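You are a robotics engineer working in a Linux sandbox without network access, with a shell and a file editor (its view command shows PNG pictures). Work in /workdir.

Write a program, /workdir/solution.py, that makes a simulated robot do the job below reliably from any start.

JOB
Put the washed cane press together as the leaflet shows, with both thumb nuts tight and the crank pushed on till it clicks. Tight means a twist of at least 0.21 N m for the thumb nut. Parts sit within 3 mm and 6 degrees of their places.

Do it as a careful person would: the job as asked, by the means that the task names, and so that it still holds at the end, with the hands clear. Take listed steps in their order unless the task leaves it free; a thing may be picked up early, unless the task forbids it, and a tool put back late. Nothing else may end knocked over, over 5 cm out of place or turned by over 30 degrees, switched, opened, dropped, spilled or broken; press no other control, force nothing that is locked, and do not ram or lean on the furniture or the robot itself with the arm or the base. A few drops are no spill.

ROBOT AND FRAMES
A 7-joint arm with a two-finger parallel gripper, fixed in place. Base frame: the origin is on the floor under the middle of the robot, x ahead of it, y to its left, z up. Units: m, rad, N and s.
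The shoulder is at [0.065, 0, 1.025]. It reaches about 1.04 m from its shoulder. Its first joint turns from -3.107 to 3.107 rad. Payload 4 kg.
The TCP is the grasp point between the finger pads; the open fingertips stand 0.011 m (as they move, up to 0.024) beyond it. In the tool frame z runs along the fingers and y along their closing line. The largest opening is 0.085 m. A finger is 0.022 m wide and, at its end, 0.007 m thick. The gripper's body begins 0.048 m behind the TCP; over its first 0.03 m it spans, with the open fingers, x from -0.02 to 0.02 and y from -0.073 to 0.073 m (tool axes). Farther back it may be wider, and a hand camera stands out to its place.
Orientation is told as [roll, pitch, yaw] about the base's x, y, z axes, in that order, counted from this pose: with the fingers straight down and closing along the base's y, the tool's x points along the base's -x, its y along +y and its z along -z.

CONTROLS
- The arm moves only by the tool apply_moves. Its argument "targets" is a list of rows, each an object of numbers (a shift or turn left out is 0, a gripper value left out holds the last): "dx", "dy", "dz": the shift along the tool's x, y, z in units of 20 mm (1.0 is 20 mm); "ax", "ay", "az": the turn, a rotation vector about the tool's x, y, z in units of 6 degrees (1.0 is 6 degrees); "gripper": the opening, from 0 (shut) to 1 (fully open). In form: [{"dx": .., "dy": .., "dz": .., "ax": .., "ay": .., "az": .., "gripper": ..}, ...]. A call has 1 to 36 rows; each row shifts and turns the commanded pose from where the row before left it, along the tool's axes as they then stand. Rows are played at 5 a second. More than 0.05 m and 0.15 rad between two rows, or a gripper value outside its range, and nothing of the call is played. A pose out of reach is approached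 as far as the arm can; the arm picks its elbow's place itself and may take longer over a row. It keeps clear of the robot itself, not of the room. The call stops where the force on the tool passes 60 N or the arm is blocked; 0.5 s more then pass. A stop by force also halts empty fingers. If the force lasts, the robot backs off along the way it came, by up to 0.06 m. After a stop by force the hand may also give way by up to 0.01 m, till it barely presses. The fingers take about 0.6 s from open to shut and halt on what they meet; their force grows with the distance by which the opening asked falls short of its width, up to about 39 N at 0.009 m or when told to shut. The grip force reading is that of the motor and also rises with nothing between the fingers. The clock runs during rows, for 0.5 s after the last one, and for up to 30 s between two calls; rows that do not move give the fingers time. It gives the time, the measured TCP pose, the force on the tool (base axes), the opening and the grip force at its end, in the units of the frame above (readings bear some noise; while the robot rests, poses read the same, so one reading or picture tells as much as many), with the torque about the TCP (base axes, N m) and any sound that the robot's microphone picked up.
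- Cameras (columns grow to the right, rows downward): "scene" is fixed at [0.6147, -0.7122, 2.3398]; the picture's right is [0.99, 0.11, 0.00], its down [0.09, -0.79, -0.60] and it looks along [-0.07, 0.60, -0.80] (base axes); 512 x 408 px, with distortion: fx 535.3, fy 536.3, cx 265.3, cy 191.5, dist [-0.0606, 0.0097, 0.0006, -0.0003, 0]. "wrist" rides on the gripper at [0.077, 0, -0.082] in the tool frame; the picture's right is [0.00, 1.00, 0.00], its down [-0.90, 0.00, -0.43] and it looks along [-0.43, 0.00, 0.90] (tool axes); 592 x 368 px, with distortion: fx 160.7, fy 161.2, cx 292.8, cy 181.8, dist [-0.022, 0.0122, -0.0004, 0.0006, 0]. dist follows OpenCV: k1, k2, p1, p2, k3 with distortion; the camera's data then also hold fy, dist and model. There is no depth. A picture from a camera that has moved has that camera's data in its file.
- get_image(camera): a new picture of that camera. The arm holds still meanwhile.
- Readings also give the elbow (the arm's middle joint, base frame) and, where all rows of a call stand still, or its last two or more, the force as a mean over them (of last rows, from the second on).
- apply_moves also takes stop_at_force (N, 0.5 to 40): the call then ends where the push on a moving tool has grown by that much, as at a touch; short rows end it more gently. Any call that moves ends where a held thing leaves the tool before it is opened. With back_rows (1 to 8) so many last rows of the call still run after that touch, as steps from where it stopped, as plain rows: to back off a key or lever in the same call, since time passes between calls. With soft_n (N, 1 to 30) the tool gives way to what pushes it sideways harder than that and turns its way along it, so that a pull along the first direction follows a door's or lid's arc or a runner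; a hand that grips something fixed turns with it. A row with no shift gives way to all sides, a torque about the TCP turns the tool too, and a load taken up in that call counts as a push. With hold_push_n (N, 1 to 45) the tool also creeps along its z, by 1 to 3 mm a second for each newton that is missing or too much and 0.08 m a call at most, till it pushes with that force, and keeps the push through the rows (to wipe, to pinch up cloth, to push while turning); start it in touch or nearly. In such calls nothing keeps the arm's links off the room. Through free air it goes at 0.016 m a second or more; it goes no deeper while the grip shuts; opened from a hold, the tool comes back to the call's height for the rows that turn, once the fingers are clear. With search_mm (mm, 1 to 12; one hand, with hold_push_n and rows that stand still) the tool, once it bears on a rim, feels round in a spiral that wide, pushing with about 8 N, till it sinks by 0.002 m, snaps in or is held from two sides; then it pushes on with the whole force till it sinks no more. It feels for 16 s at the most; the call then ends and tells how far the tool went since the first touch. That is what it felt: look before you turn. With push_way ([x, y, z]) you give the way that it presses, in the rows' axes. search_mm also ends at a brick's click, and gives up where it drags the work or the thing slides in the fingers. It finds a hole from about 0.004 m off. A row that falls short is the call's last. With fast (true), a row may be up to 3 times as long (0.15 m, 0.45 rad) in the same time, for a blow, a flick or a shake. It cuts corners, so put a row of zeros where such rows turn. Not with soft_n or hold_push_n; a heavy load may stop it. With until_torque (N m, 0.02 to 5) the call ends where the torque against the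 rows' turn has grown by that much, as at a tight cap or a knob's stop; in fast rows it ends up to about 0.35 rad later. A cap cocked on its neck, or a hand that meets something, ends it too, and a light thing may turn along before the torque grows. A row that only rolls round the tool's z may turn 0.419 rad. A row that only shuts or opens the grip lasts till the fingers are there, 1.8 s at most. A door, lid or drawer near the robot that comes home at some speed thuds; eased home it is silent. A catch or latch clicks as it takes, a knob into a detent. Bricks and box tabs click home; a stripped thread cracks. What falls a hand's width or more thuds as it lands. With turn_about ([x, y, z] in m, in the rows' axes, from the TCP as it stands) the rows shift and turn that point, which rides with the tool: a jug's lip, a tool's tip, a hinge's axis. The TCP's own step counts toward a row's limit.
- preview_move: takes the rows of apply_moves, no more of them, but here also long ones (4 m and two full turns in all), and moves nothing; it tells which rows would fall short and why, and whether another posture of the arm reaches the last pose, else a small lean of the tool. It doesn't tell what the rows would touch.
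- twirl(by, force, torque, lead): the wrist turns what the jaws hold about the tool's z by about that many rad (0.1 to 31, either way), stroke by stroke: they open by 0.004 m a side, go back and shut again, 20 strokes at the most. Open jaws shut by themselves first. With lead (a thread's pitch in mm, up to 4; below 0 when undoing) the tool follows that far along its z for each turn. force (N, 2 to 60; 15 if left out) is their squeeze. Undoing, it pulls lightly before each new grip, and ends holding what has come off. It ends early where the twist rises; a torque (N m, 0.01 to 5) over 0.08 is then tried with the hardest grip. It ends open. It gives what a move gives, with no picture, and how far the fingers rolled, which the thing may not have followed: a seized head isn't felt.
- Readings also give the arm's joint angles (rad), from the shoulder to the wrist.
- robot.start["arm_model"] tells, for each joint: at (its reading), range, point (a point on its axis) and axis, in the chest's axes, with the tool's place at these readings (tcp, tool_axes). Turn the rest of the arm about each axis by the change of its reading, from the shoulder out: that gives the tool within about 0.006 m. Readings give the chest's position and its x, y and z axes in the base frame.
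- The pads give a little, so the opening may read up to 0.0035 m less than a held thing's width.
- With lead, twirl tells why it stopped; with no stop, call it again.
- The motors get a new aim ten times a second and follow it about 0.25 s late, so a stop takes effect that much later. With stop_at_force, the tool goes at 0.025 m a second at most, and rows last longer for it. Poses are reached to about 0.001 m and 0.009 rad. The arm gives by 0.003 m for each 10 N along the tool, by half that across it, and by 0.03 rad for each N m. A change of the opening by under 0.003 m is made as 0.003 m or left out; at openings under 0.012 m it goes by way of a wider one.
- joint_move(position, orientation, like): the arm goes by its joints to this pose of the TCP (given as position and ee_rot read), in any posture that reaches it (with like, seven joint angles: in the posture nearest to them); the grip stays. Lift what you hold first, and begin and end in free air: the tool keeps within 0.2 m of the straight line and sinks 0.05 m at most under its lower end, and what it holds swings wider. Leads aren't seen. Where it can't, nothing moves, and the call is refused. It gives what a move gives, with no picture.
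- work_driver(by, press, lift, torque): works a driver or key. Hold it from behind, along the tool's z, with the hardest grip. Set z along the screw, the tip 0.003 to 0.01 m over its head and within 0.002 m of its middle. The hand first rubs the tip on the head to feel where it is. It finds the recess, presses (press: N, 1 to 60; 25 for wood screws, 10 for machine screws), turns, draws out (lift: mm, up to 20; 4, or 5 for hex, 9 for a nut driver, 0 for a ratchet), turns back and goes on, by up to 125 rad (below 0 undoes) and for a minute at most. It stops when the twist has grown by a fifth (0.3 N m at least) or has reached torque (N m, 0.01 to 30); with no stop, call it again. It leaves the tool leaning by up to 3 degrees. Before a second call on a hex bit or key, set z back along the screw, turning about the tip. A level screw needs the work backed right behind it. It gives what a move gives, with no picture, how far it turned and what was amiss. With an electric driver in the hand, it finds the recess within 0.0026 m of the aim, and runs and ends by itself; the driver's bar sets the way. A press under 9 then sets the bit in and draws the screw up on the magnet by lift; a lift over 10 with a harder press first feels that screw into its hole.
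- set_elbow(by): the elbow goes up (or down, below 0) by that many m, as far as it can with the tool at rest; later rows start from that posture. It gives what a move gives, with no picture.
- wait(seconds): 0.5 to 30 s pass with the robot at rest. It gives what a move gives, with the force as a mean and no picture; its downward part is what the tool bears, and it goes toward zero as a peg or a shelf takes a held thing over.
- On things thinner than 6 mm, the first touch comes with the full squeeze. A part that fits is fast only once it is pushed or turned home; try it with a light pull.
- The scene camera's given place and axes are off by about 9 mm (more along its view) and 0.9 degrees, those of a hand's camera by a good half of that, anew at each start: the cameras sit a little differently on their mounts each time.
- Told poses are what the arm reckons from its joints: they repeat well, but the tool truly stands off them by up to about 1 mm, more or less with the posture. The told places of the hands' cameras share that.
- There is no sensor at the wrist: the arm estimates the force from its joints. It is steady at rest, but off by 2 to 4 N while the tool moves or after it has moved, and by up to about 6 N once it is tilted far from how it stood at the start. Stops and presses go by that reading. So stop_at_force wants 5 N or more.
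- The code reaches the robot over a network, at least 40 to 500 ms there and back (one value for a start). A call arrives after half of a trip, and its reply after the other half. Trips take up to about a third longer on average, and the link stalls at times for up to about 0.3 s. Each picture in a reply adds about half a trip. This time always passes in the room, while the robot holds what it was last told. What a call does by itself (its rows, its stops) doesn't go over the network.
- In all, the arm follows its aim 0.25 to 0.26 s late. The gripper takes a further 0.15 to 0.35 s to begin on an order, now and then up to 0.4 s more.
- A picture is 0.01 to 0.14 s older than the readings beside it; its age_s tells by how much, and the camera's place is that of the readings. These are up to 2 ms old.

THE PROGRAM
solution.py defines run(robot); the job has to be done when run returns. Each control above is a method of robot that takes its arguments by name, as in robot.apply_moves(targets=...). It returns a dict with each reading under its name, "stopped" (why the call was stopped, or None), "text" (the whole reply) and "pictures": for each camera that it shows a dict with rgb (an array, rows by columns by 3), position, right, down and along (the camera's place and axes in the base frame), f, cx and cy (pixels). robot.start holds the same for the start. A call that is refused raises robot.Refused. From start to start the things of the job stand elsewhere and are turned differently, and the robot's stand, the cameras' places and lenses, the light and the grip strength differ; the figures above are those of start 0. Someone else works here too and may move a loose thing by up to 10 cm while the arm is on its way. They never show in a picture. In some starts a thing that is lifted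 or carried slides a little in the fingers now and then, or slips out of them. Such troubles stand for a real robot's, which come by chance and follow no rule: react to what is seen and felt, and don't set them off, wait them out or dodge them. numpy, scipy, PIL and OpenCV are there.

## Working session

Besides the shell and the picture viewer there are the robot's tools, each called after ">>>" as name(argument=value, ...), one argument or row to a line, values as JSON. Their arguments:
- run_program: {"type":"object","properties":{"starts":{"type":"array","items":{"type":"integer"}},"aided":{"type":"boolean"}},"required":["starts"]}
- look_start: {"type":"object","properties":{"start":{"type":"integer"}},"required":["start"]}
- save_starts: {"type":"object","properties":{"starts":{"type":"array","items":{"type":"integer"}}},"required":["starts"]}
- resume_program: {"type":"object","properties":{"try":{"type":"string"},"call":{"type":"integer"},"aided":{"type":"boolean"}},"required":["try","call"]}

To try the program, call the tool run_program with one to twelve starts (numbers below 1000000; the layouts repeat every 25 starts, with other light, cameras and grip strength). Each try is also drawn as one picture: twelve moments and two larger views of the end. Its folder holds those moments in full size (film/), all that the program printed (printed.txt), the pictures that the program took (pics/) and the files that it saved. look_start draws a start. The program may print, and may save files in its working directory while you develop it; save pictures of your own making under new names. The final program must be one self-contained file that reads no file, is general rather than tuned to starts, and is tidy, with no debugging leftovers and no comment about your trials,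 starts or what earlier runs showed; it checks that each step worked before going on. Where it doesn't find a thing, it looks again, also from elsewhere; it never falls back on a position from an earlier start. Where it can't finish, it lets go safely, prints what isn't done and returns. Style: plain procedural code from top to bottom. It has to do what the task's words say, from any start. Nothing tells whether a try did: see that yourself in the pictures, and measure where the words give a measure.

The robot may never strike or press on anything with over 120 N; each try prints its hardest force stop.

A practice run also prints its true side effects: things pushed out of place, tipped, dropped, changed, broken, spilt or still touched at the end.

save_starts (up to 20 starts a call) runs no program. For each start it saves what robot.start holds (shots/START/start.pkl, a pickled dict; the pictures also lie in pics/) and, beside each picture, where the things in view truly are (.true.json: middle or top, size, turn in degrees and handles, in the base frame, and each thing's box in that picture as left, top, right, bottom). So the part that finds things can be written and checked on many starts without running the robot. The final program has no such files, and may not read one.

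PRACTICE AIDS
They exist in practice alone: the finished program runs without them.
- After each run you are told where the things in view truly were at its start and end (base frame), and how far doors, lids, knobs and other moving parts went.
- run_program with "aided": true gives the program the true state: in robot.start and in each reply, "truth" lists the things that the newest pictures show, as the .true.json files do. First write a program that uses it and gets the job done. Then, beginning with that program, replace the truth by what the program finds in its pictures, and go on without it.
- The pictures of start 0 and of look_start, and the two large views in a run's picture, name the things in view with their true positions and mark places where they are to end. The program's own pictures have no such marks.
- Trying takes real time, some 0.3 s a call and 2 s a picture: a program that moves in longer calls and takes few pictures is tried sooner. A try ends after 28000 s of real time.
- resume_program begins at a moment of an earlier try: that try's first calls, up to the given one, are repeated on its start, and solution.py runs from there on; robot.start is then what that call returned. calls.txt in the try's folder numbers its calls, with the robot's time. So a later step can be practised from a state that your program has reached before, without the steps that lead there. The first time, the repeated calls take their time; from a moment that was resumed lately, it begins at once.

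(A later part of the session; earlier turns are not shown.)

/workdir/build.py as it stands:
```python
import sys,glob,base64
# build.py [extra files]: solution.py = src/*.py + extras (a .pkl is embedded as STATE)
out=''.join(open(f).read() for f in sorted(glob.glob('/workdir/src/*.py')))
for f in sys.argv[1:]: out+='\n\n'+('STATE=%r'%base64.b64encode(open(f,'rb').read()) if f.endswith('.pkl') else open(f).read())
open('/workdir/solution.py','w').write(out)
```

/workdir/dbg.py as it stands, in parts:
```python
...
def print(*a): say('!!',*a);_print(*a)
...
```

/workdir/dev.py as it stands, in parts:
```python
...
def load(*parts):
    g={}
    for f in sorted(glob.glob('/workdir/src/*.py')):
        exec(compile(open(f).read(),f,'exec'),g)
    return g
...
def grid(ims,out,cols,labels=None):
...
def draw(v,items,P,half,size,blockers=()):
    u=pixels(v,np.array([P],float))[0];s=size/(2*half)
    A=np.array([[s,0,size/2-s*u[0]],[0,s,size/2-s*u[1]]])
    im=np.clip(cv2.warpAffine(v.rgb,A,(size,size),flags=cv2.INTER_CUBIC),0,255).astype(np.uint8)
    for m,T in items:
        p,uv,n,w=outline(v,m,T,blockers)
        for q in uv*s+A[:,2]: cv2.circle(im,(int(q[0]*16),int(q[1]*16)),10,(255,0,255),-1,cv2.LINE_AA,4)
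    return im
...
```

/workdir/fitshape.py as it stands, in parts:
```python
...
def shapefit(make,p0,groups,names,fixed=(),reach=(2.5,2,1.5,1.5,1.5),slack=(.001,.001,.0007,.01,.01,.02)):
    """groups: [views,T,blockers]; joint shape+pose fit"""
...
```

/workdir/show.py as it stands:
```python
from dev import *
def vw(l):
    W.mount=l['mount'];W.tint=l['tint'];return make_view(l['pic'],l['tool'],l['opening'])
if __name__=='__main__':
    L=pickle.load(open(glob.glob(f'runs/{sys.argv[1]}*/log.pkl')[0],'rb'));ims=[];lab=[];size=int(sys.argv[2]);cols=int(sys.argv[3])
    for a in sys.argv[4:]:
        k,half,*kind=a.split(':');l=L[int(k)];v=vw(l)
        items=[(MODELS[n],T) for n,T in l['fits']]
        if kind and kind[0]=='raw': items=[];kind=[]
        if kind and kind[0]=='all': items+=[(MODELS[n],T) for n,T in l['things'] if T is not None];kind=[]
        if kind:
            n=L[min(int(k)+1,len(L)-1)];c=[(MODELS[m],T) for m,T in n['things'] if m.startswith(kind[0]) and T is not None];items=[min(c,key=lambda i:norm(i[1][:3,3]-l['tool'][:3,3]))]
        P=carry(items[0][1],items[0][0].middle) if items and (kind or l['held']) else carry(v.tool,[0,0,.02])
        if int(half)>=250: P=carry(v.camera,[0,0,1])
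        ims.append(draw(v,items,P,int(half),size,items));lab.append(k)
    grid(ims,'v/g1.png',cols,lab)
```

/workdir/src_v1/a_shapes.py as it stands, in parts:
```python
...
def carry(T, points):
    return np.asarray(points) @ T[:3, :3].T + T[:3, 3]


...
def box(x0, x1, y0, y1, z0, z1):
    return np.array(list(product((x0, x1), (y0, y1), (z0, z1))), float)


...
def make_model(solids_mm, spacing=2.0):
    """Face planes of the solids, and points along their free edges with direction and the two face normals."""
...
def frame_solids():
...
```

>>> run_program(
  starts=[0,2,3,4],
  aided=true,
)

```text
start 0: the program crashed; ended at 9 s after 3 calls; force stops 0; side effects: none; picture: runs/017_start0/film.png
truly, at the start (base frame, m): juice pan middle [0.111, 0.568, 0.756], turned 135.0 degrees; pulp strainer middle [0.457, 0.532, 0.766], turned 12.0 degrees; drive roller middle [0.697, 0.284, 0.773], turned 107.0 degrees; bearing block middle [0.556, 0.507, 0.758], turned -104.0 degrees; bearing block middle [0.391, 0.239, 0.758], turned 133.0 degrees; pressure roller middle [0.748, 0.364, 0.773], turned 58.0 degrees; top yoke middle [0.485, 0.722, 0.767], turned 95.0 degrees; thumb nut middle [0.377, 0.475, 0.749], turned 8.0 degrees; thumb nut middle [0.287, 0.471, 0.749], turned 112.0 degrees; press crank middle [0.638, 0.154, 0.753], turned 22.0 degrees
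truly, at the end (base frame, m): juice pan middle [0.111, 0.568, 0.756], turned 135.0 degrees; pulp strainer middle [0.457, 0.532, 0.766], turned 12.0 degrees; drive roller middle [0.697, 0.284, 0.773], turned 107.0 degrees; bearing block middle [0.556, 0.507, 0.758], turned -104.0 degrees; bearing block middle [0.391, 0.239, 0.758], turned 133.0 degrees; pressure roller middle [0.748, 0.364, 0.773], turned 58.0 degrees; top yoke middle [0.485, 0.722, 0.767], turned 95.0 degrees; thumb nut middle [0.377, 0.475, 0.749], turned 8.0 degrees; thumb nut middle [0.287, 0.471, 0.749], turned 112.0 degrees; press crank middle [0.638, 0.154, 0.753], turned 22.0 degrees; roller cradle middle [0.718, 0.328, 0.749], turned -41.0 degrees
Traceback (most recent call last):
  File "solution.py", line 1379, in <lambda>
    old=globals()[name];globals()[name]=lambda *a,**k:f(old,*a,**k)
                                                      ~^^^^^^^^^^^^
  File "solution.py", line 1444, in _
    try: old(Spy(robot))
         ~~~^^^^^^^^^^^^
  File "solution.py", line 1350, in run
    survey()
    ~~~~~~^^
  File "solution.py", line 1014, in survey
    views = find_frame(hint)
  File "solution.py", line 975, in find_frame
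    W.frame, support = frame_in(look())
                                ~~~~^^
  File "solution.py", line 1379, in <lambda>
    old=globals()[name];globals()[name]=lambda *a,**k:f(old,*a,**k)
                                                      ~^^^^^^^^^^^^
  File "solution.py", line 1383, in _
    v=old();v.k=len(LOG)
  File "solution.py", line 576, in look
    return make_view(note(W.robot.get_image(camera="wrist"))["pictures"]["wrist"], W.tool, W.opening)
                     ~~~~^^^^^^^^^^^^^^^^^^^^^^^^^^^^^^^^^^^
  File "solution.py", line 504, in note
    W.tool = pose(reply["position"], Rotation.from_euler("xyz", reply["ee_rot"]).as_matrix() @ DOWN)
                  ~~~~~^^^^^^^^^^^^
KeyError: 'position'

start 2: the program crashed; ended at 11 s after 3 calls; force stops 0; side effects: none; picture: runs/017_start2/film.png
truly, at the start (base frame, m): juice pan middle [0.356, 0.513, 0.756], turned 13.0 degrees; pulp strainer middle [0.46, 0.219, 0.766], turned -138.0 degrees; drive roller middle [0.496, -0.116, 0.773], turned 21.0 degrees; bearing block middle [0.343, 0.271, 0.758], turned -13.0 degrees; bearing block middle [0.645, 0.067, 0.758], turned 35.0 degrees; pressure roller middle [0.58, -0.161, 0.773], turned -27.0 degrees; top yoke middle [0.658, 0.339, 0.771], turned -116.0 degrees; thumb nut middle [0.45, 0.312, 0.749], turned 25.0 degrees; thumb nut middle [0.558, 0.209, 0.749], turned -60.0 degrees; press crank middle [0.345, -0.211, 0.753], turned -7.0 degrees
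truly, at the end (base frame, m): juice pan middle [0.356, 0.513, 0.756], turned 13.0 degrees; pulp strainer middle [0.46, 0.219, 0.766], turned -138.0 degrees; drive roller middle [0.496, -0.116, 0.773], turned 21.0 degrees; bearing block middle [0.343, 0.271, 0.758], turned -13.0 degrees; bearing block middle [0.645, 0.067, 0.758], turned 35.0 degrees; pressure roller middle [0.58, -0.161, 0.773], turned -27.0 degrees; top yoke middle [0.658, 0.339, 0.771], turned -116.0 degrees; thumb nut middle [0.45, 0.312, 0.749], turned 25.0 degrees; thumb nut middle [0.558, 0.209, 0.749], turned -60.0 degrees; press crank middle [0.345, -0.211, 0.753], turned -7.0 degrees; roller cradle middle [0.542, -0.133, 0.749], turned -126.0 degrees; yoke rest middle [0.658, 0.339, 0.752], turned -116.0 degrees
Traceback (most recent call last):
  File "solution.py", line 1379, in <lambda>
    old=globals()[name];globals()[name]=lambda *a,**k:f(old,*a,**k)
                                                      ~^^^^^^^^^^^^
  File "solution.py", line 1444, in _
    try: old(Spy(robot))
         ~~~^^^^^^^^^^^^
  File "solution.py", line 1350, in run
    survey()
    ~~~~~~^^
  File "solution.py", line 1014, in survey
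    views = find_frame(hint)
  File "solution.py", line 975, in find_frame
    W.frame, support = frame_in(look())
                                ~~~~^^
  File "solution.py", line 1379, in <lambda>
    old=globals()[name];globals()[name]=lambda *a,**k:f(old,*a,**k)
                                                      ~^^^^^^^^^^^^
  File "solution.py", line 1383, in _
    v=old();v.k=len(LOG)
  File "solution.py", line 576, in look
    return make_view(note(W.robot.get_image(camera="wrist"))["pictures"]["wrist"], W.tool, W.opening)
                     ~~~~^^^^^^^^^^^^^^^^^^^^^^^^^^^^^^^^^^^
  File "solution.py", line 504, in note
    W.tool = pose(reply["position"], Rotation.from_euler("xyz", reply["ee_rot"]).as_matrix() @ DOWN)
                  ~~~~~^^^^^^^^^^^^
KeyError: 'position'

start 3: the program crashed; ended at 10 s after 3 calls; force stops 0; side effects: none; picture: runs/017_start3/film.png
truly, at the start (base frame, m): juice pan middle [0.283, 0.298, 0.756], turned 79.0 degrees; pulp strainer middle [0.65, 0.504, 0.766], turned -117.0 degrees; drive roller middle [0.713, 0.156, 0.773], turned 118.0 degrees; bearing block middle [0.537, 0.173, 0.758], turned -15.0 degrees; bearing block middle [0.606, 0.077, 0.758], turned -27.0 degrees; pressure roller middle [0.747, 0.244, 0.773], turned 69.0 degrees; top yoke middle [0.377, 0.461, 0.767], turned 56.0 degrees; thumb nut middle [0.168, 0.515, 0.749], turned -51.0 degrees; thumb nut middle [0.08, 0.553, 0.749], turned 35.0 degrees; press crank middle [0.687, -0.049, 0.753], turned 43.0 degrees; yoke rest middle [0.294, 0.569, 0.752], turned -45.0 degrees
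truly, at the end (base frame, m): juice pan middle [0.283, 0.298, 0.756], turned 79.0 degrees; pulp strainer middle [0.65, 0.504, 0.766], turned -117.0 degrees; drive roller middle [0.713, 0.156, 0.773], turned 118.0 degrees; bearing block middle [0.537, 0.173, 0.758], turned -15.0 degrees; bearing block middle [0.606, 0.077, 0.758], turned -27.0 degrees; pressure roller middle [0.747, 0.244, 0.773], turned 69.0 degrees; top yoke middle [0.377, 0.461, 0.767], turned 56.0 degrees; thumb nut middle [0.168, 0.515, 0.749], turned -51.0 degrees; thumb nut middle [0.08, 0.553, 0.749], turned 35.0 degrees; press crank middle [0.687, -0.049, 0.753], turned 43.0 degrees; roller cradle middle [0.724, 0.203, 0.749], turned -30.0 degrees
Traceback (most recent call last):
  File "solution.py", line 1379, in <lambda>
    old=globals()[name];globals()[name]=lambda *a,**k:f(old,*a,**k)
                                                      ~^^^^^^^^^^^^
  File "solution.py", line 1444, in _
    try: old(Spy(robot))
         ~~~^^^^^^^^^^^^
  File "solution.py", line 1350, in run
    survey()
    ~~~~~~^^
  File "solution.py", line 1014, in survey
    views = find_frame(hint)
  File "solution.py", line 975, in find_frame
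    W.frame, support = frame_in(look())
                                ~~~~^^
  File "solution.py", line 1379, in <lambda>
    old=globals()[name];globals()[name]=lambda *a,**k:f(old,*a,**k)
                                                      ~^^^^^^^^^^^^
  File "solution.py", line 1383, in _
    v=old();v.k=len(LOG)
  File "solution.py", line 576, in look
    return make_view(note(W.robot.get_image(camera="wrist"))["pictures"]["wrist"], W.tool, W.opening)
                     ~~~~^^^^^^^^^^^^^^^^^^^^^^^^^^^^^^^^^^^
  File "solution.py", line 504, in note
    W.tool = pose(reply["position"], Rotation.from_euler("xyz", reply["ee_rot"]).as_matrix() @ DOWN)
                  ~~~~~^^^^^^^^^^^^
KeyError: 'position'

start 4: the program crashed; ended at 14 s after 4 calls; force stops 0; side effects: none; picture: runs/017_start4/film.png
truly, at the start (base frame, m): juice pan middle [0.37, 0.22, 0.756], turned -15.0 degrees; pulp strainer middle [0.579, -0.002, 0.766], turned -83.0 degrees; drive roller middle [0.555, -0.368, 0.773], turned 27.0 degrees; bearing block middle [0.682, -0.134, 0.758], turned 146.0 degrees; bearing block middle [0.417, -0.005, 0.758], turned 165.0 degrees; pressure roller middle [0.643, -0.404, 0.773], turned -22.0 degrees; top yoke middle [0.393, -0.115, 0.767], turned 11.0 degrees; thumb nut middle [0.506, 0.254, 0.749], turned -86.0 degrees; thumb nut middle [0.371, 0.073, 0.749], turned 61.0 degrees; press crank middle [0.355, -0.552, 0.753], turned -6.0 degrees; yoke rest middle [0.56, 0.145, 0.752], turned -90.0 degrees
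truly, at the end (base frame, m): juice pan middle [0.37, 0.22, 0.756], turned -15.0 degrees; pulp strainer middle [0.579, -0.002, 0.766], turned -83.0 degrees; drive roller middle [0.555, -0.368, 0.773], turned 27.0 degrees; bearing block middle [0.682, -0.134, 0.758], turned 146.0 degrees; bearing block middle [0.417, -0.005, 0.758], turned 165.0 degrees; pressure roller middle [0.643, -0.404, 0.773], turned -22.0 degrees; top yoke middle [0.393, -0.115, 0.767], turned 11.0 degrees; thumb nut middle [0.506, 0.254, 0.749], turned -86.0 degrees; thumb nut middle [0.371, 0.073, 0.749], turned 61.0 degrees; press crank middle [0.355, -0.552, 0.753], turned -6.0 degrees; roller cradle middle [0.603, -0.38, 0.749], turned -120.0 degrees; leaflet middle [0.845, -0.384, 0.873], turned -90.0 degrees
Traceback (most recent call last):
  File "solution.py", line 1379, in <lambda>
    old=globals()[name];globals()[name]=lambda *a,**k:f(old,*a,**k)
                                                      ~^^^^^^^^^^^^
  File "solution.py", line 1444, in _
    try: old(Spy(robot))
         ~~~^^^^^^^^^^^^
  File "solution.py", line 1350, in run
    survey()
    ~~~~~~^^
  File "solution.py", line 1014, in survey
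    views = find_frame(hint)
  File "solution.py", line 975, in find_frame
    W.frame, support = frame_in(look())
                                ~~~~^^
  File "solution.py", line 1379, in <lambda>
    old=globals()[name];globals()[name]=lambda *a,**k:f(old,*a,**k)
                                                      ~^^^^^^^^^^^^
  File "solution.py", line 1383, in _
    v=old();v.k=len(LOG)
  File "solution.py", line 576, in look
    return make_view(note(W.robot.get_image(camera="wrist"))["pictures"]["wrist"], W.tool, W.opening)
                     ~~~~^^^^^^^^^^^^^^^^^^^^^^^^^^^^^^^^^^^
  File "solution.py", line 504, in note
    W.tool = pose(reply["position"], Rotation.from_euler("xyz", reply["ee_rot"]).as_matrix() @ DOWN)
                  ~~~~~^^^^^^^^^^^^
KeyError: 'position'
```

```bash
cd /workdir; ls runs | tail -5; cat runs/017_start0/log.txt | cut -c1-200
```

```text
016_start1
017_start0
017_start2
017_start3
017_start4
```

```bash
cd /workdir; sed -i 's/make_view(note(W.robot.get_image(camera="wrist"))\["pictures"\]/make_view(W.robot.get_image(camera="wrist")["pictures"]/' src/d_arm.py; python build.py dbg.py
```

```text
(no output)
```

>>> run_program(
  starts=[0],
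  aided=true,
)

```text
start 0: the program ran to its end; ended at 701 s after 506 calls; force stops 0; side effects: none; picture: runs/018_start0/film.png
truly, at the start (base frame, m): juice pan middle [0.111, 0.568, 0.756], turned 135.0 degrees; pulp strainer middle [0.457, 0.532, 0.766], turned 12.0 degrees; drive roller middle [0.697, 0.284, 0.773], turned 107.0 degrees; bearing block middle [0.556, 0.507, 0.758], turned -104.0 degrees; bearing block middle [0.391, 0.239, 0.758], turned 133.0 degrees; pressure roller middle [0.748, 0.364, 0.773], turned 58.0 degrees; top yoke middle [0.485, 0.722, 0.767], turned 95.0 degrees; thumb nut middle [0.377, 0.475, 0.749], turned 8.0 degrees; thumb nut middle [0.287, 0.471, 0.749], turned 112.0 degrees; press crank middle [0.638, 0.154, 0.753], turned 22.0 degrees
truly, at the end (base frame, m): juice pan middle [0.509, 0.366, 0.768], turned -45.0 degrees; pulp strainer middle [0.47, 0.326, 0.782], turned -45.0 degrees; drive roller middle [0.539, 0.379, 0.855], turned 45.0 degrees; bearing block middle [0.569, 0.35, 0.881], turned -45.0 degrees; bearing block middle [0.275, 0.288, 0.754], turned 154.0 degrees; pressure roller middle [0.747, 0.362, 0.773], turned 52.0 degrees; top yoke middle [0.485, 0.722, 0.767], turned 95.0 degrees; thumb nut middle [0.377, 0.475, 0.749], turned 8.0 degrees; thumb nut middle [0.287, 0.471, 0.749], turned 112.0 degrees; press crank middle [0.638, 0.154, 0.753], turned 22.0 degrees; yoke rest middle [0.294, 0.64, 0.752], turned -45.0 degrees
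Setback: the block doesn't go into its place
Setback: it found no way there; nothing moved
Setback: it found no way there; nothing moved
Setback: it found no way there; nothing moved
Setback: it found no way there; nothing moved
Setback: it found no way there; nothing moved
Not done: block, pressure roller, yoke, nut, nut, crank
```

```bash
cd /workdir; cat runs/018_start0/log.txt | cut -c1-200
```

```text
  search [1, 2, 3, 4, 5, 6, 7, 8, 9, 10] False [('yoke', np.float64(0.69)), ('strainer', np.float64(0.59)), ('crank', np.float64(0.68)), ('pan', np.float64(0.59)), ('pressure roller', np.float64(0.59)
== pan 33 t 71.1
  plan pan ([0.0, -84.0, 22.0], [0.0, 1.0, 0.0], 'lean 0/0', True, '[-0.0, -28.6, 12.0][-0.0, -0.0, 0.0]')
  close_in[11..12] True err[0.4, -0.6, -0.6] tilt 0
  held[13] #51 0.59 moved [0.0, -0.5, 0.7] [-0.2, -0.1, 0.1] open 2.7 err[0.2, -0.5, -0.8] tilt 1
  held[14] #56 0.60 moved [-0.2, 0.1, 0.5] [-0.4, -0.2, -0.1] open 2.7 err[0.2, 0.1, -1.0] tilt 0
  held[15] #59 0.62 moved [0.1, 0.0, -0.2] [-0.1, -0.0, -0.0] open 2.7 err[0.2, 0.2, -0.8] tilt 0
  #65 apply_moves {'stop_at_force': 6} stopped in row 7: the force on the tool changed by as much as was aske [1.2, 1.4, -0.9] {}
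  held[16] #67 0.45 moved [0.1, 0.3, -0.1] [0.0, -0.2, 0.1] open 2.7 err[0.1, 0.0, -0.7] tilt 0
  put [0.1, -2.6, 0.3][0.4, 0.2, -0.2]
  seated[17] True 0.70 [0.7, -2.4, -0.3][0.0, 0.1, -0.2] err[0.7, 0.3, -0.2] tilt 0
== strainer 71 t 146.0
  plan strainer ([0.0, 0.0, 44.0], [0.0, 1.0, 0.0], 'lean 0/0', True, '[1.0, -87.1, 16.0][-0.0, -0.0, 0.0]')
  close_in[18..19] True err[0.0, -0.3, 0.2] tilt 0
  held[20] #90 0.76 moved [-0.1, -0.1, -0.6] [0.0, -0.4, 0.2] open 6.1 err[0.1, 0.2, 0.1] tilt 0
  held[21] #95 0.81 moved [0.1, 0.2, 0.1] [-0.0, -0.1, 0.1] open 6.1 err[0.0, 0.1, 0.1] tilt 0
  held[22] #100 0.81 moved [0.0, -0.0, -0.0] [-0.0, -0.3, 0.0] open 6.1 err[0.0, -0.6, -0.3] tilt 0
  #105 apply_moves {'stop_at_force': 6} stopped in row 10: the force on the tool changed by as much as was ask [1.1, -1.1, 3.0] {}
  held[23] #107 0.65 moved [-0.1, -0.0, 0.2] [-0.0, -0.2, 0.0] open 6.1 err[-0.5, 0.3, 0.4] tilt 1
  put [-0.6, 0.2, 0.5][-0.3, 0.4, -0.3]
  seated[24] True 0.76 [-0.7, 0.5, -0.3][0.1, 0.7, -0.1] err[-0.5, 0.5, -0.4] tilt 0
== drive roller 111 t 194.0
  plan drive roller ([0.0, 0.0, 0.0], [0.0, 1.0, 0.0], 'lean 0/0', True, '[0.0, 0.0, 115.0][-0.0, -0.0, 0.0]')
  close_in[25..26] True err[0.7, -0.5, 0.3] tilt 90
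  held[27] #128 0.66 moved [0.2, -0.0, -0.1] [-0.0, 0.2, -0.1] open 47.5 err[0.3, -0.1, 0.7] tilt 90
  held[28] #133 0.62 moved [0.1, 0.0, 1.0] [-0.0, -1.5, 0.0] open 47.5 err[-0.3, -0.1, -0.9] tilt 90
  held[29] #138 0.63 moved [0.2, -0.0, -0.1] [-0.0, 0.2, 0.0] open 47.5 err[0.4, -0.5, -0.3] tilt 89
  #143 apply_moves {'stop_at_force': 6} stopped in row 10: the force on the tool changed by as much as was ask [-0.3, 0.3, -3.2] {}
  held[30] #145 0.45 moved [-0.0, 0.0, -0.2] [-0.0, -0.1, -0.0] open 47.5 err[0.2, -0.4, 0.2] tilt 89
  put [-0.9, 0.4, 0.8][-0.4, 0.1, -0.1]
  seated[31] True 0.65 [-0.6, -0.3, 0.5][-0.2, -0.3, -0.2] err[0.5, 0.3, 0.9] tilt 90
== block 149 t 241.0
  plan block ([0.0, 0.0, 27.0], [1.0, 0.0, 0.0], 'lean 48/48', True, '[55.0, 0.0, 123.0][-0.0, -0.0, 180.0]')
  close_in[32..33] True err[-0.5, 0.2, 0.5] tilt 0
  held[34] #167 0.71 moved [-0.3, 0.0, 0.8] [0.0, 0.5, -0.0] open 22.8 err[0.4, -0.1, -0.6] tilt 0
  held[35] #172 0.66 moved [-0.0, 0.0, 0.2] [0.0, 0.3, -0.0] open 22.8 err[-0.0, -0.4, -1.1] tilt 0
  held[36] #177 0.67 moved [-0.1, -0.0, -0.0] [0.0, -0.2, -0.0] open 22.8 err[0.4, 0.1, -0.9] tilt 0
  #180 apply_moves {'stop_at_force': 6} stopped in row 12: the force on the tool changed by as much as was ask [0.7, -0.7, 0.1] {}
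  held[37] #182 0.47 moved [0.4, 0.1, -0.5] [0.0, -0.1, -0.0] open 22.8 err[0.3, 0.3, 0.2] tilt 0
  put [0.2, -0.5, -0.1][-0.0, -0.2, 0.1]
  seated[38] True 0.56 [0.4, -0.1, -0.0][-0.1, -0.2, 0.1] err[0.1, -0.1, 0.2] tilt 0
== block 186 t 295.5
  plan block ([0.0, 0.0, 27.0], [1.0, 0.0, 0.0], 'lean 6/6', True, '[-55.0, 0.0, 123.0][-0.0, -0.0, 180.0]')
  close_in[39..40] True err[0.5, -0.3, 0.6] tilt 0
  held[41] #203 0.73 moved [-0.0, 0.0, 0.1] [0.0, -0.0, 0.0] open 22.8 err[0.0, -0.3, -0.2] tilt 0
  held[42] #208 0.69 moved [0.0, -0.0, -0.1] [0.0, 0.2, 0.0] open 22.8 err[0.2, 0.2, -0.1] tilt 1
  held[43] #212 0.68 moved [0.0, 0.0, 0.1] [0.0, 0.1, 0.0] open 22.8 err[0.2, 0.1, -0.2] tilt 0
  #217 apply_moves {'stop_at_force': 6} stopped in row 12: the force on the tool changed by as much as was ask [0.4, 0.3, 0.3] {}
  held[44] #219 0.12 moved [1.2, 0.0, -4.5] [-0.0, 7.5, 0.0] open 22.8 err[1.0, 1.5, 4.6] tilt 0
  held[45] #222 0.66 moved [-0.7, -0.0, 3.9] [0.0, -7.5, -0.0] open 22.8 err[0.4, -0.1, 0.9] tilt 0
  held[46] #227 0.66 moved [-0.0, -0.0, -0.0] [0.0, 0.1, 0.0] open 22.8 err[0.1, -0.2, 0.9] tilt 0
  #232 apply_moves {'stop_at_force': 6} stopped in row 11: the force on the tool changed by as much as was ask [1.7, 1.2, 0.4] {}
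  held[47] #234 0.15 moved [1.1, 0.0, -4.4] [-0.0, 7.4, 0.1] open 22.8 err[0.4, 2.1, 5.1] tilt 0
  held[48] #237 0.64 moved [-0.7, -0.0, 3.8] [0.0, -7.5, 0.0] open 22.8 err[0.3, 0.5, 1.2] tilt 0
  held[49] #241 0.65 moved [-0.1, -0.0, -0.0] [0.0, -0.1, -0.0] open 22.8 err[0.0, 0.4, 1.5] tilt 0
  #244 apply_moves {'stop_at_force': 6} stopped in row 9: the force on the tool changed by as much as was aske [-1.1, 1.0, 2.5] {}
  held[50] #246 0.15 moved [-0.5, -0.3, -5.0] [-0.0, 0.1, 0.0] open 22.8 err[0.1, 0.9, 6.5] tilt 0
  held[51] #249 0.66 moved [0.5, 0.2, 5.2] [0.0, 0.1, 0.0] open 22.8 err[0.4, 0.4, 1.1] tilt 0
  held[52] #254 0.65 moved [-0.1, 0.0, -0.1] [0.0, -0.1, -0.0] open 22.8 err[0.5, 0.2, 0.6] tilt 1
  #259 apply_moves {'stop_at_force': 6} stopped in row 10: the force on the tool changed by as much as was ask [0.8, -0.1, 2.4] {}
  held[53] #261 0.16 moved [1.0, 0.0, -4.4] [-0.0, 7.4, 0.1] open 22.8 err[0.2, 1.4, 5.6] tilt 0
!! Setback: the block doesn't go into its place
  held[54] #267 0.64 moved [-0.3, 0.0, 3.5] [0.0, -7.7, -0.0] open 22.8 err[0.0, 1.2, 1.2] tilt 8
  held[55] #272 0.63 moved [-0.1, -0.0, 0.5] [0.0, -0.2, -0.0] open 22.8 err[-0.3, 1.5, 1.4] tilt 0
  #277 apply_moves {'stop_at_force': 6} stopped in row 9: the force on the tool changed by as much as was aske [-0.4, -2.3, 2.1] {}
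  held[56] #279 0.65 moved [-0.2, -0.0, 0.3] [-0.0, -0.2, 0.0] open 22.8 err[-0.1, 1.3, 0.7] tilt 0
  put [0.1, 0.2, 1.2][0.5, 0.2, 0.2]
  plan block ([0.0, 0.0, 27.0], [1.0, 0.0, 0.0], 'lean 5/6', True, '[-55.0, 0.0, 123.0][-0.0, -0.0, 180.0]')
  search [59, 60] True [('block', 0.3)]
  search [61, 62, 63, 64, 65, 66, 67] False [('block', 0.3)]
!! Setback: it found no way there; nothing moved
  search [74, 75, 76, 77, 78, 79, 80] False [('block', 0.3)]
!! Setback: it found no way there; nothing moved
  search [87, 88, 89, 90, 91, 92, 93] False [('block', 0.3)]
!! Setback: it found no way there; nothing moved
  search [100, 101, 102, 103, 104, 105, 106] False [('block', 0.3)]
!! Setback: it found no way there; nothing moved
  search [113, 114, 115, 116, 117, 118, 119] False [('block', 0.3)]
!! Setback: it found no way there; nothing moved
!! Not done: block, pressure roller, yoke, nut, nut, crank
```

```bash
cd /workdir; python show.py 018 420 4 43:60 44:60 44:60:raw 37:60 56:60 57:80:raw 58:80:raw 17:150:raw
```

```text
(no output)
```

View /workdir/v/g1.png

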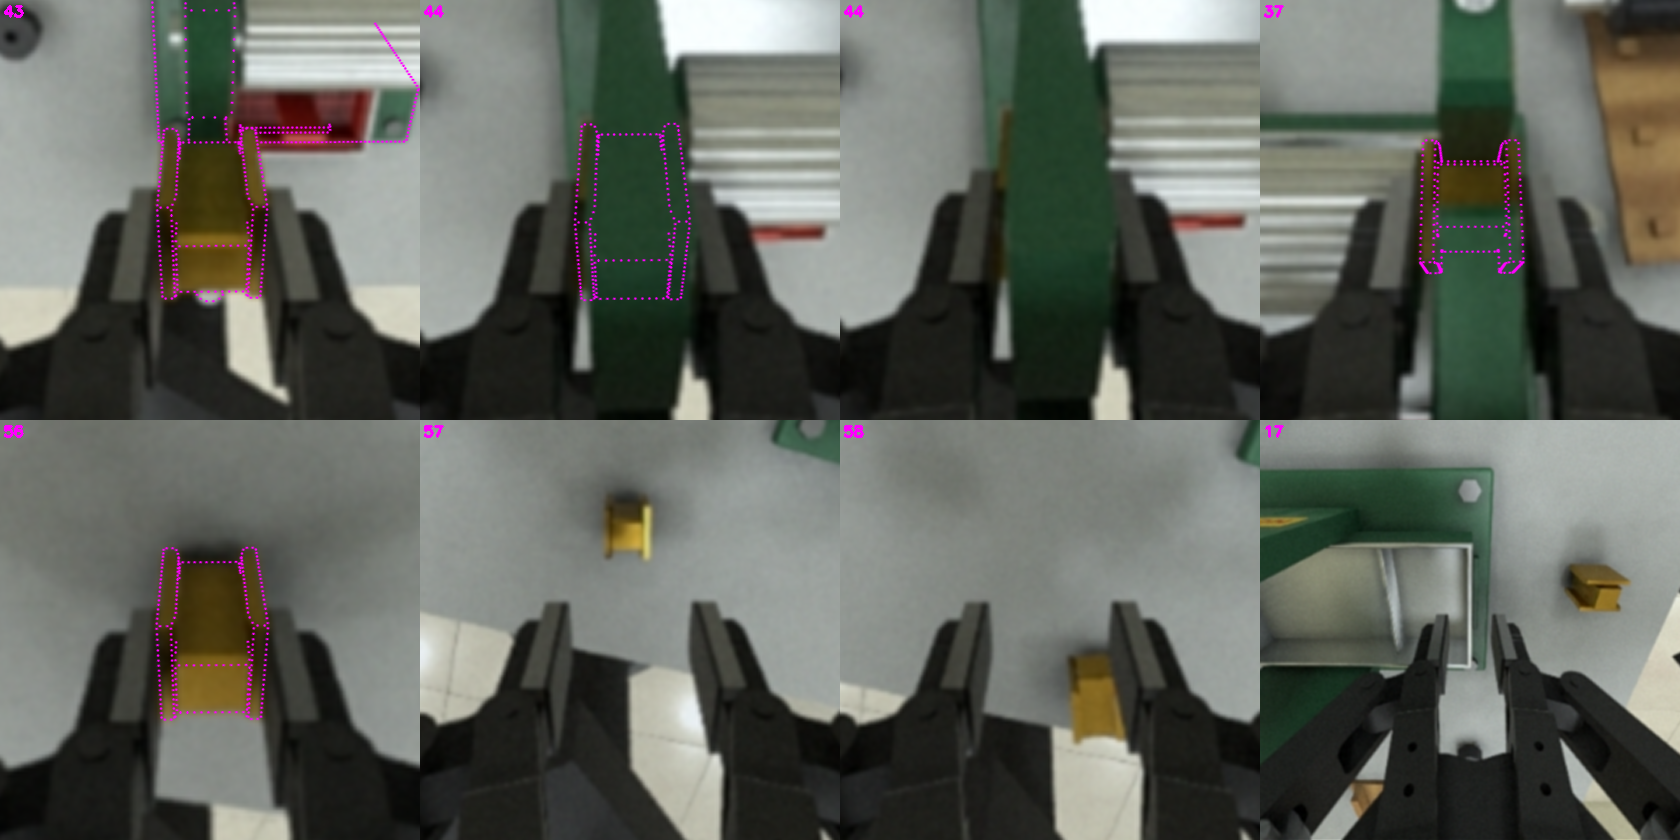

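```bash
cd /workdir; python - <<'E'
from show import *
L=pickle.load(open('runs/018_start0/log.pkl','rb'))
for k in range(54,61):
    l=L[k];print(k,l['n'],l['tool'][:3,3].round(3),l['opening'],[(t['centre'],t['yaw'],t['tilt']) for t in l['truth'] if 'block' in t['name']])
E
sed -n 275,292p runs/018_start0/calls.txt
```

```text
54 267 [0.292 0.363 0.815] 0.0228 [([0.569, 0.35, 0.881], -45.0, 0), ([0.289, 0.358, 0.789], 150.0, 8)]
55 272 [0.29  0.361 0.808] 0.0228 [([0.569, 0.35, 0.881], -45.0, 0), ([0.288, 0.359, 0.781], 150.0, 0)]
56 279 [0.29  0.361 0.785] 0.0228 [([0.569, 0.35, 0.881], -45.0, 0), ([0.289, 0.359, 0.759], 150.0, 0)]
57 286 [0.289 0.358 0.885] 0.0372 [([0.569, 0.35, 0.881], -45.0, 0), ([0.289, 0.359, 0.758], 150.0, 0)]
58 289 [0.29  0.358 0.826] 0.0372 [([0.569, 0.35, 0.881], -45.0, 0), ([0.275, 0.288, 0.754], 154.0, 90)]
59 294 [0.29  0.359 1.01 ] 0.0372 [([0.569, 0.35, 0.881], -45.0, 0), ([0.275, 0.288, 0.754], 154.0, 90)]
60 299 [0.291 0.359 1.01 ] 0.0372 [([0.569, 0.35, 0.881], -45.0, 0), ([0.275, 0.288, 0.754], 154.0, 90)]
275 412.4 s apply_moves
276 414.1 s apply_moves
277 416.4 s apply_moves
278 417.5 s wait
279 417.5 s get_image
280 419.4 s apply_moves
281 421.8 s apply_moves
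282 423.5 s joint_move
283 425.0 s apply_moves
284 426.4 s apply_moves
285 427.4 s wait
286 427.5 s get_image
287 429.5 s apply_moves
288 430.5 s wait
289 430.6 s get_image
290 432.9 s apply_moves
291 436.9 s joint_move
292 437.7 s apply_moves
```

```bash
cd /workdir; cat > t26.py <<'E'
from fitshape import *
L=pickle.load(open('runs/018_start0/log.pkl','rb'));L2=pickle.load(open('runs/010_start1/log.pkl','rb'))
def fr(p):
    bx,y0,y1,bt,rx,f0,f1,b0,b1,rh=p
    s=frame_solids();s[:3]=[box(-bx,bx,y0,y1,0,bt),box(-rx,rx,f0,f1,bt,rh),box(-rx,rx,b0,b1,bt,rh)]
    return make_model(s,3)
G=[]
for LL in(L,L2):
    V=[]
    for k in (1,2,3,4,5):
        l=dict(LL[k]);l['mount']=LL[12]['mount'];V.append(vw(l))
    G.append([V,LL[12]['frame'],[]])
p=shapefit(fr,[85,-130,75,11,30,-120,-116,56,60,16],G,'bx y0 y1 bt rx f0 f1 b0 b1 rh',slack=(.001,.001,.0007,.001,.001,.01))
m=fr(p);ims=[]
for k in(16,17):
    v=vw(L[k]);ims.append(draw(v,[],carry(L[k]['frame'],[0,-.116,.015]),50,540))
v=vw(L2[16]);ims.append(draw(v,[],carry(L2[16]['frame'],[0,-.116,.015]),50,540))
for v in G[0][0][:3]: ims.append(draw(v,[(m,G[0][1])],carry(G[0][1],[0,-.03,.01]),60,540))
grid(ims,'v/g1.png',3,range(9))
E
python t26.py
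```

```text
{'bx': 85.12, 'y0': -130.23, 'y1': 74.93, 'bt': 9.9, 'rx': 30.06, 'f0': -118.25, 'f1': -113.97, 'b0': 57.23, 'b1': 57.6, 'rh': 17.96}
```

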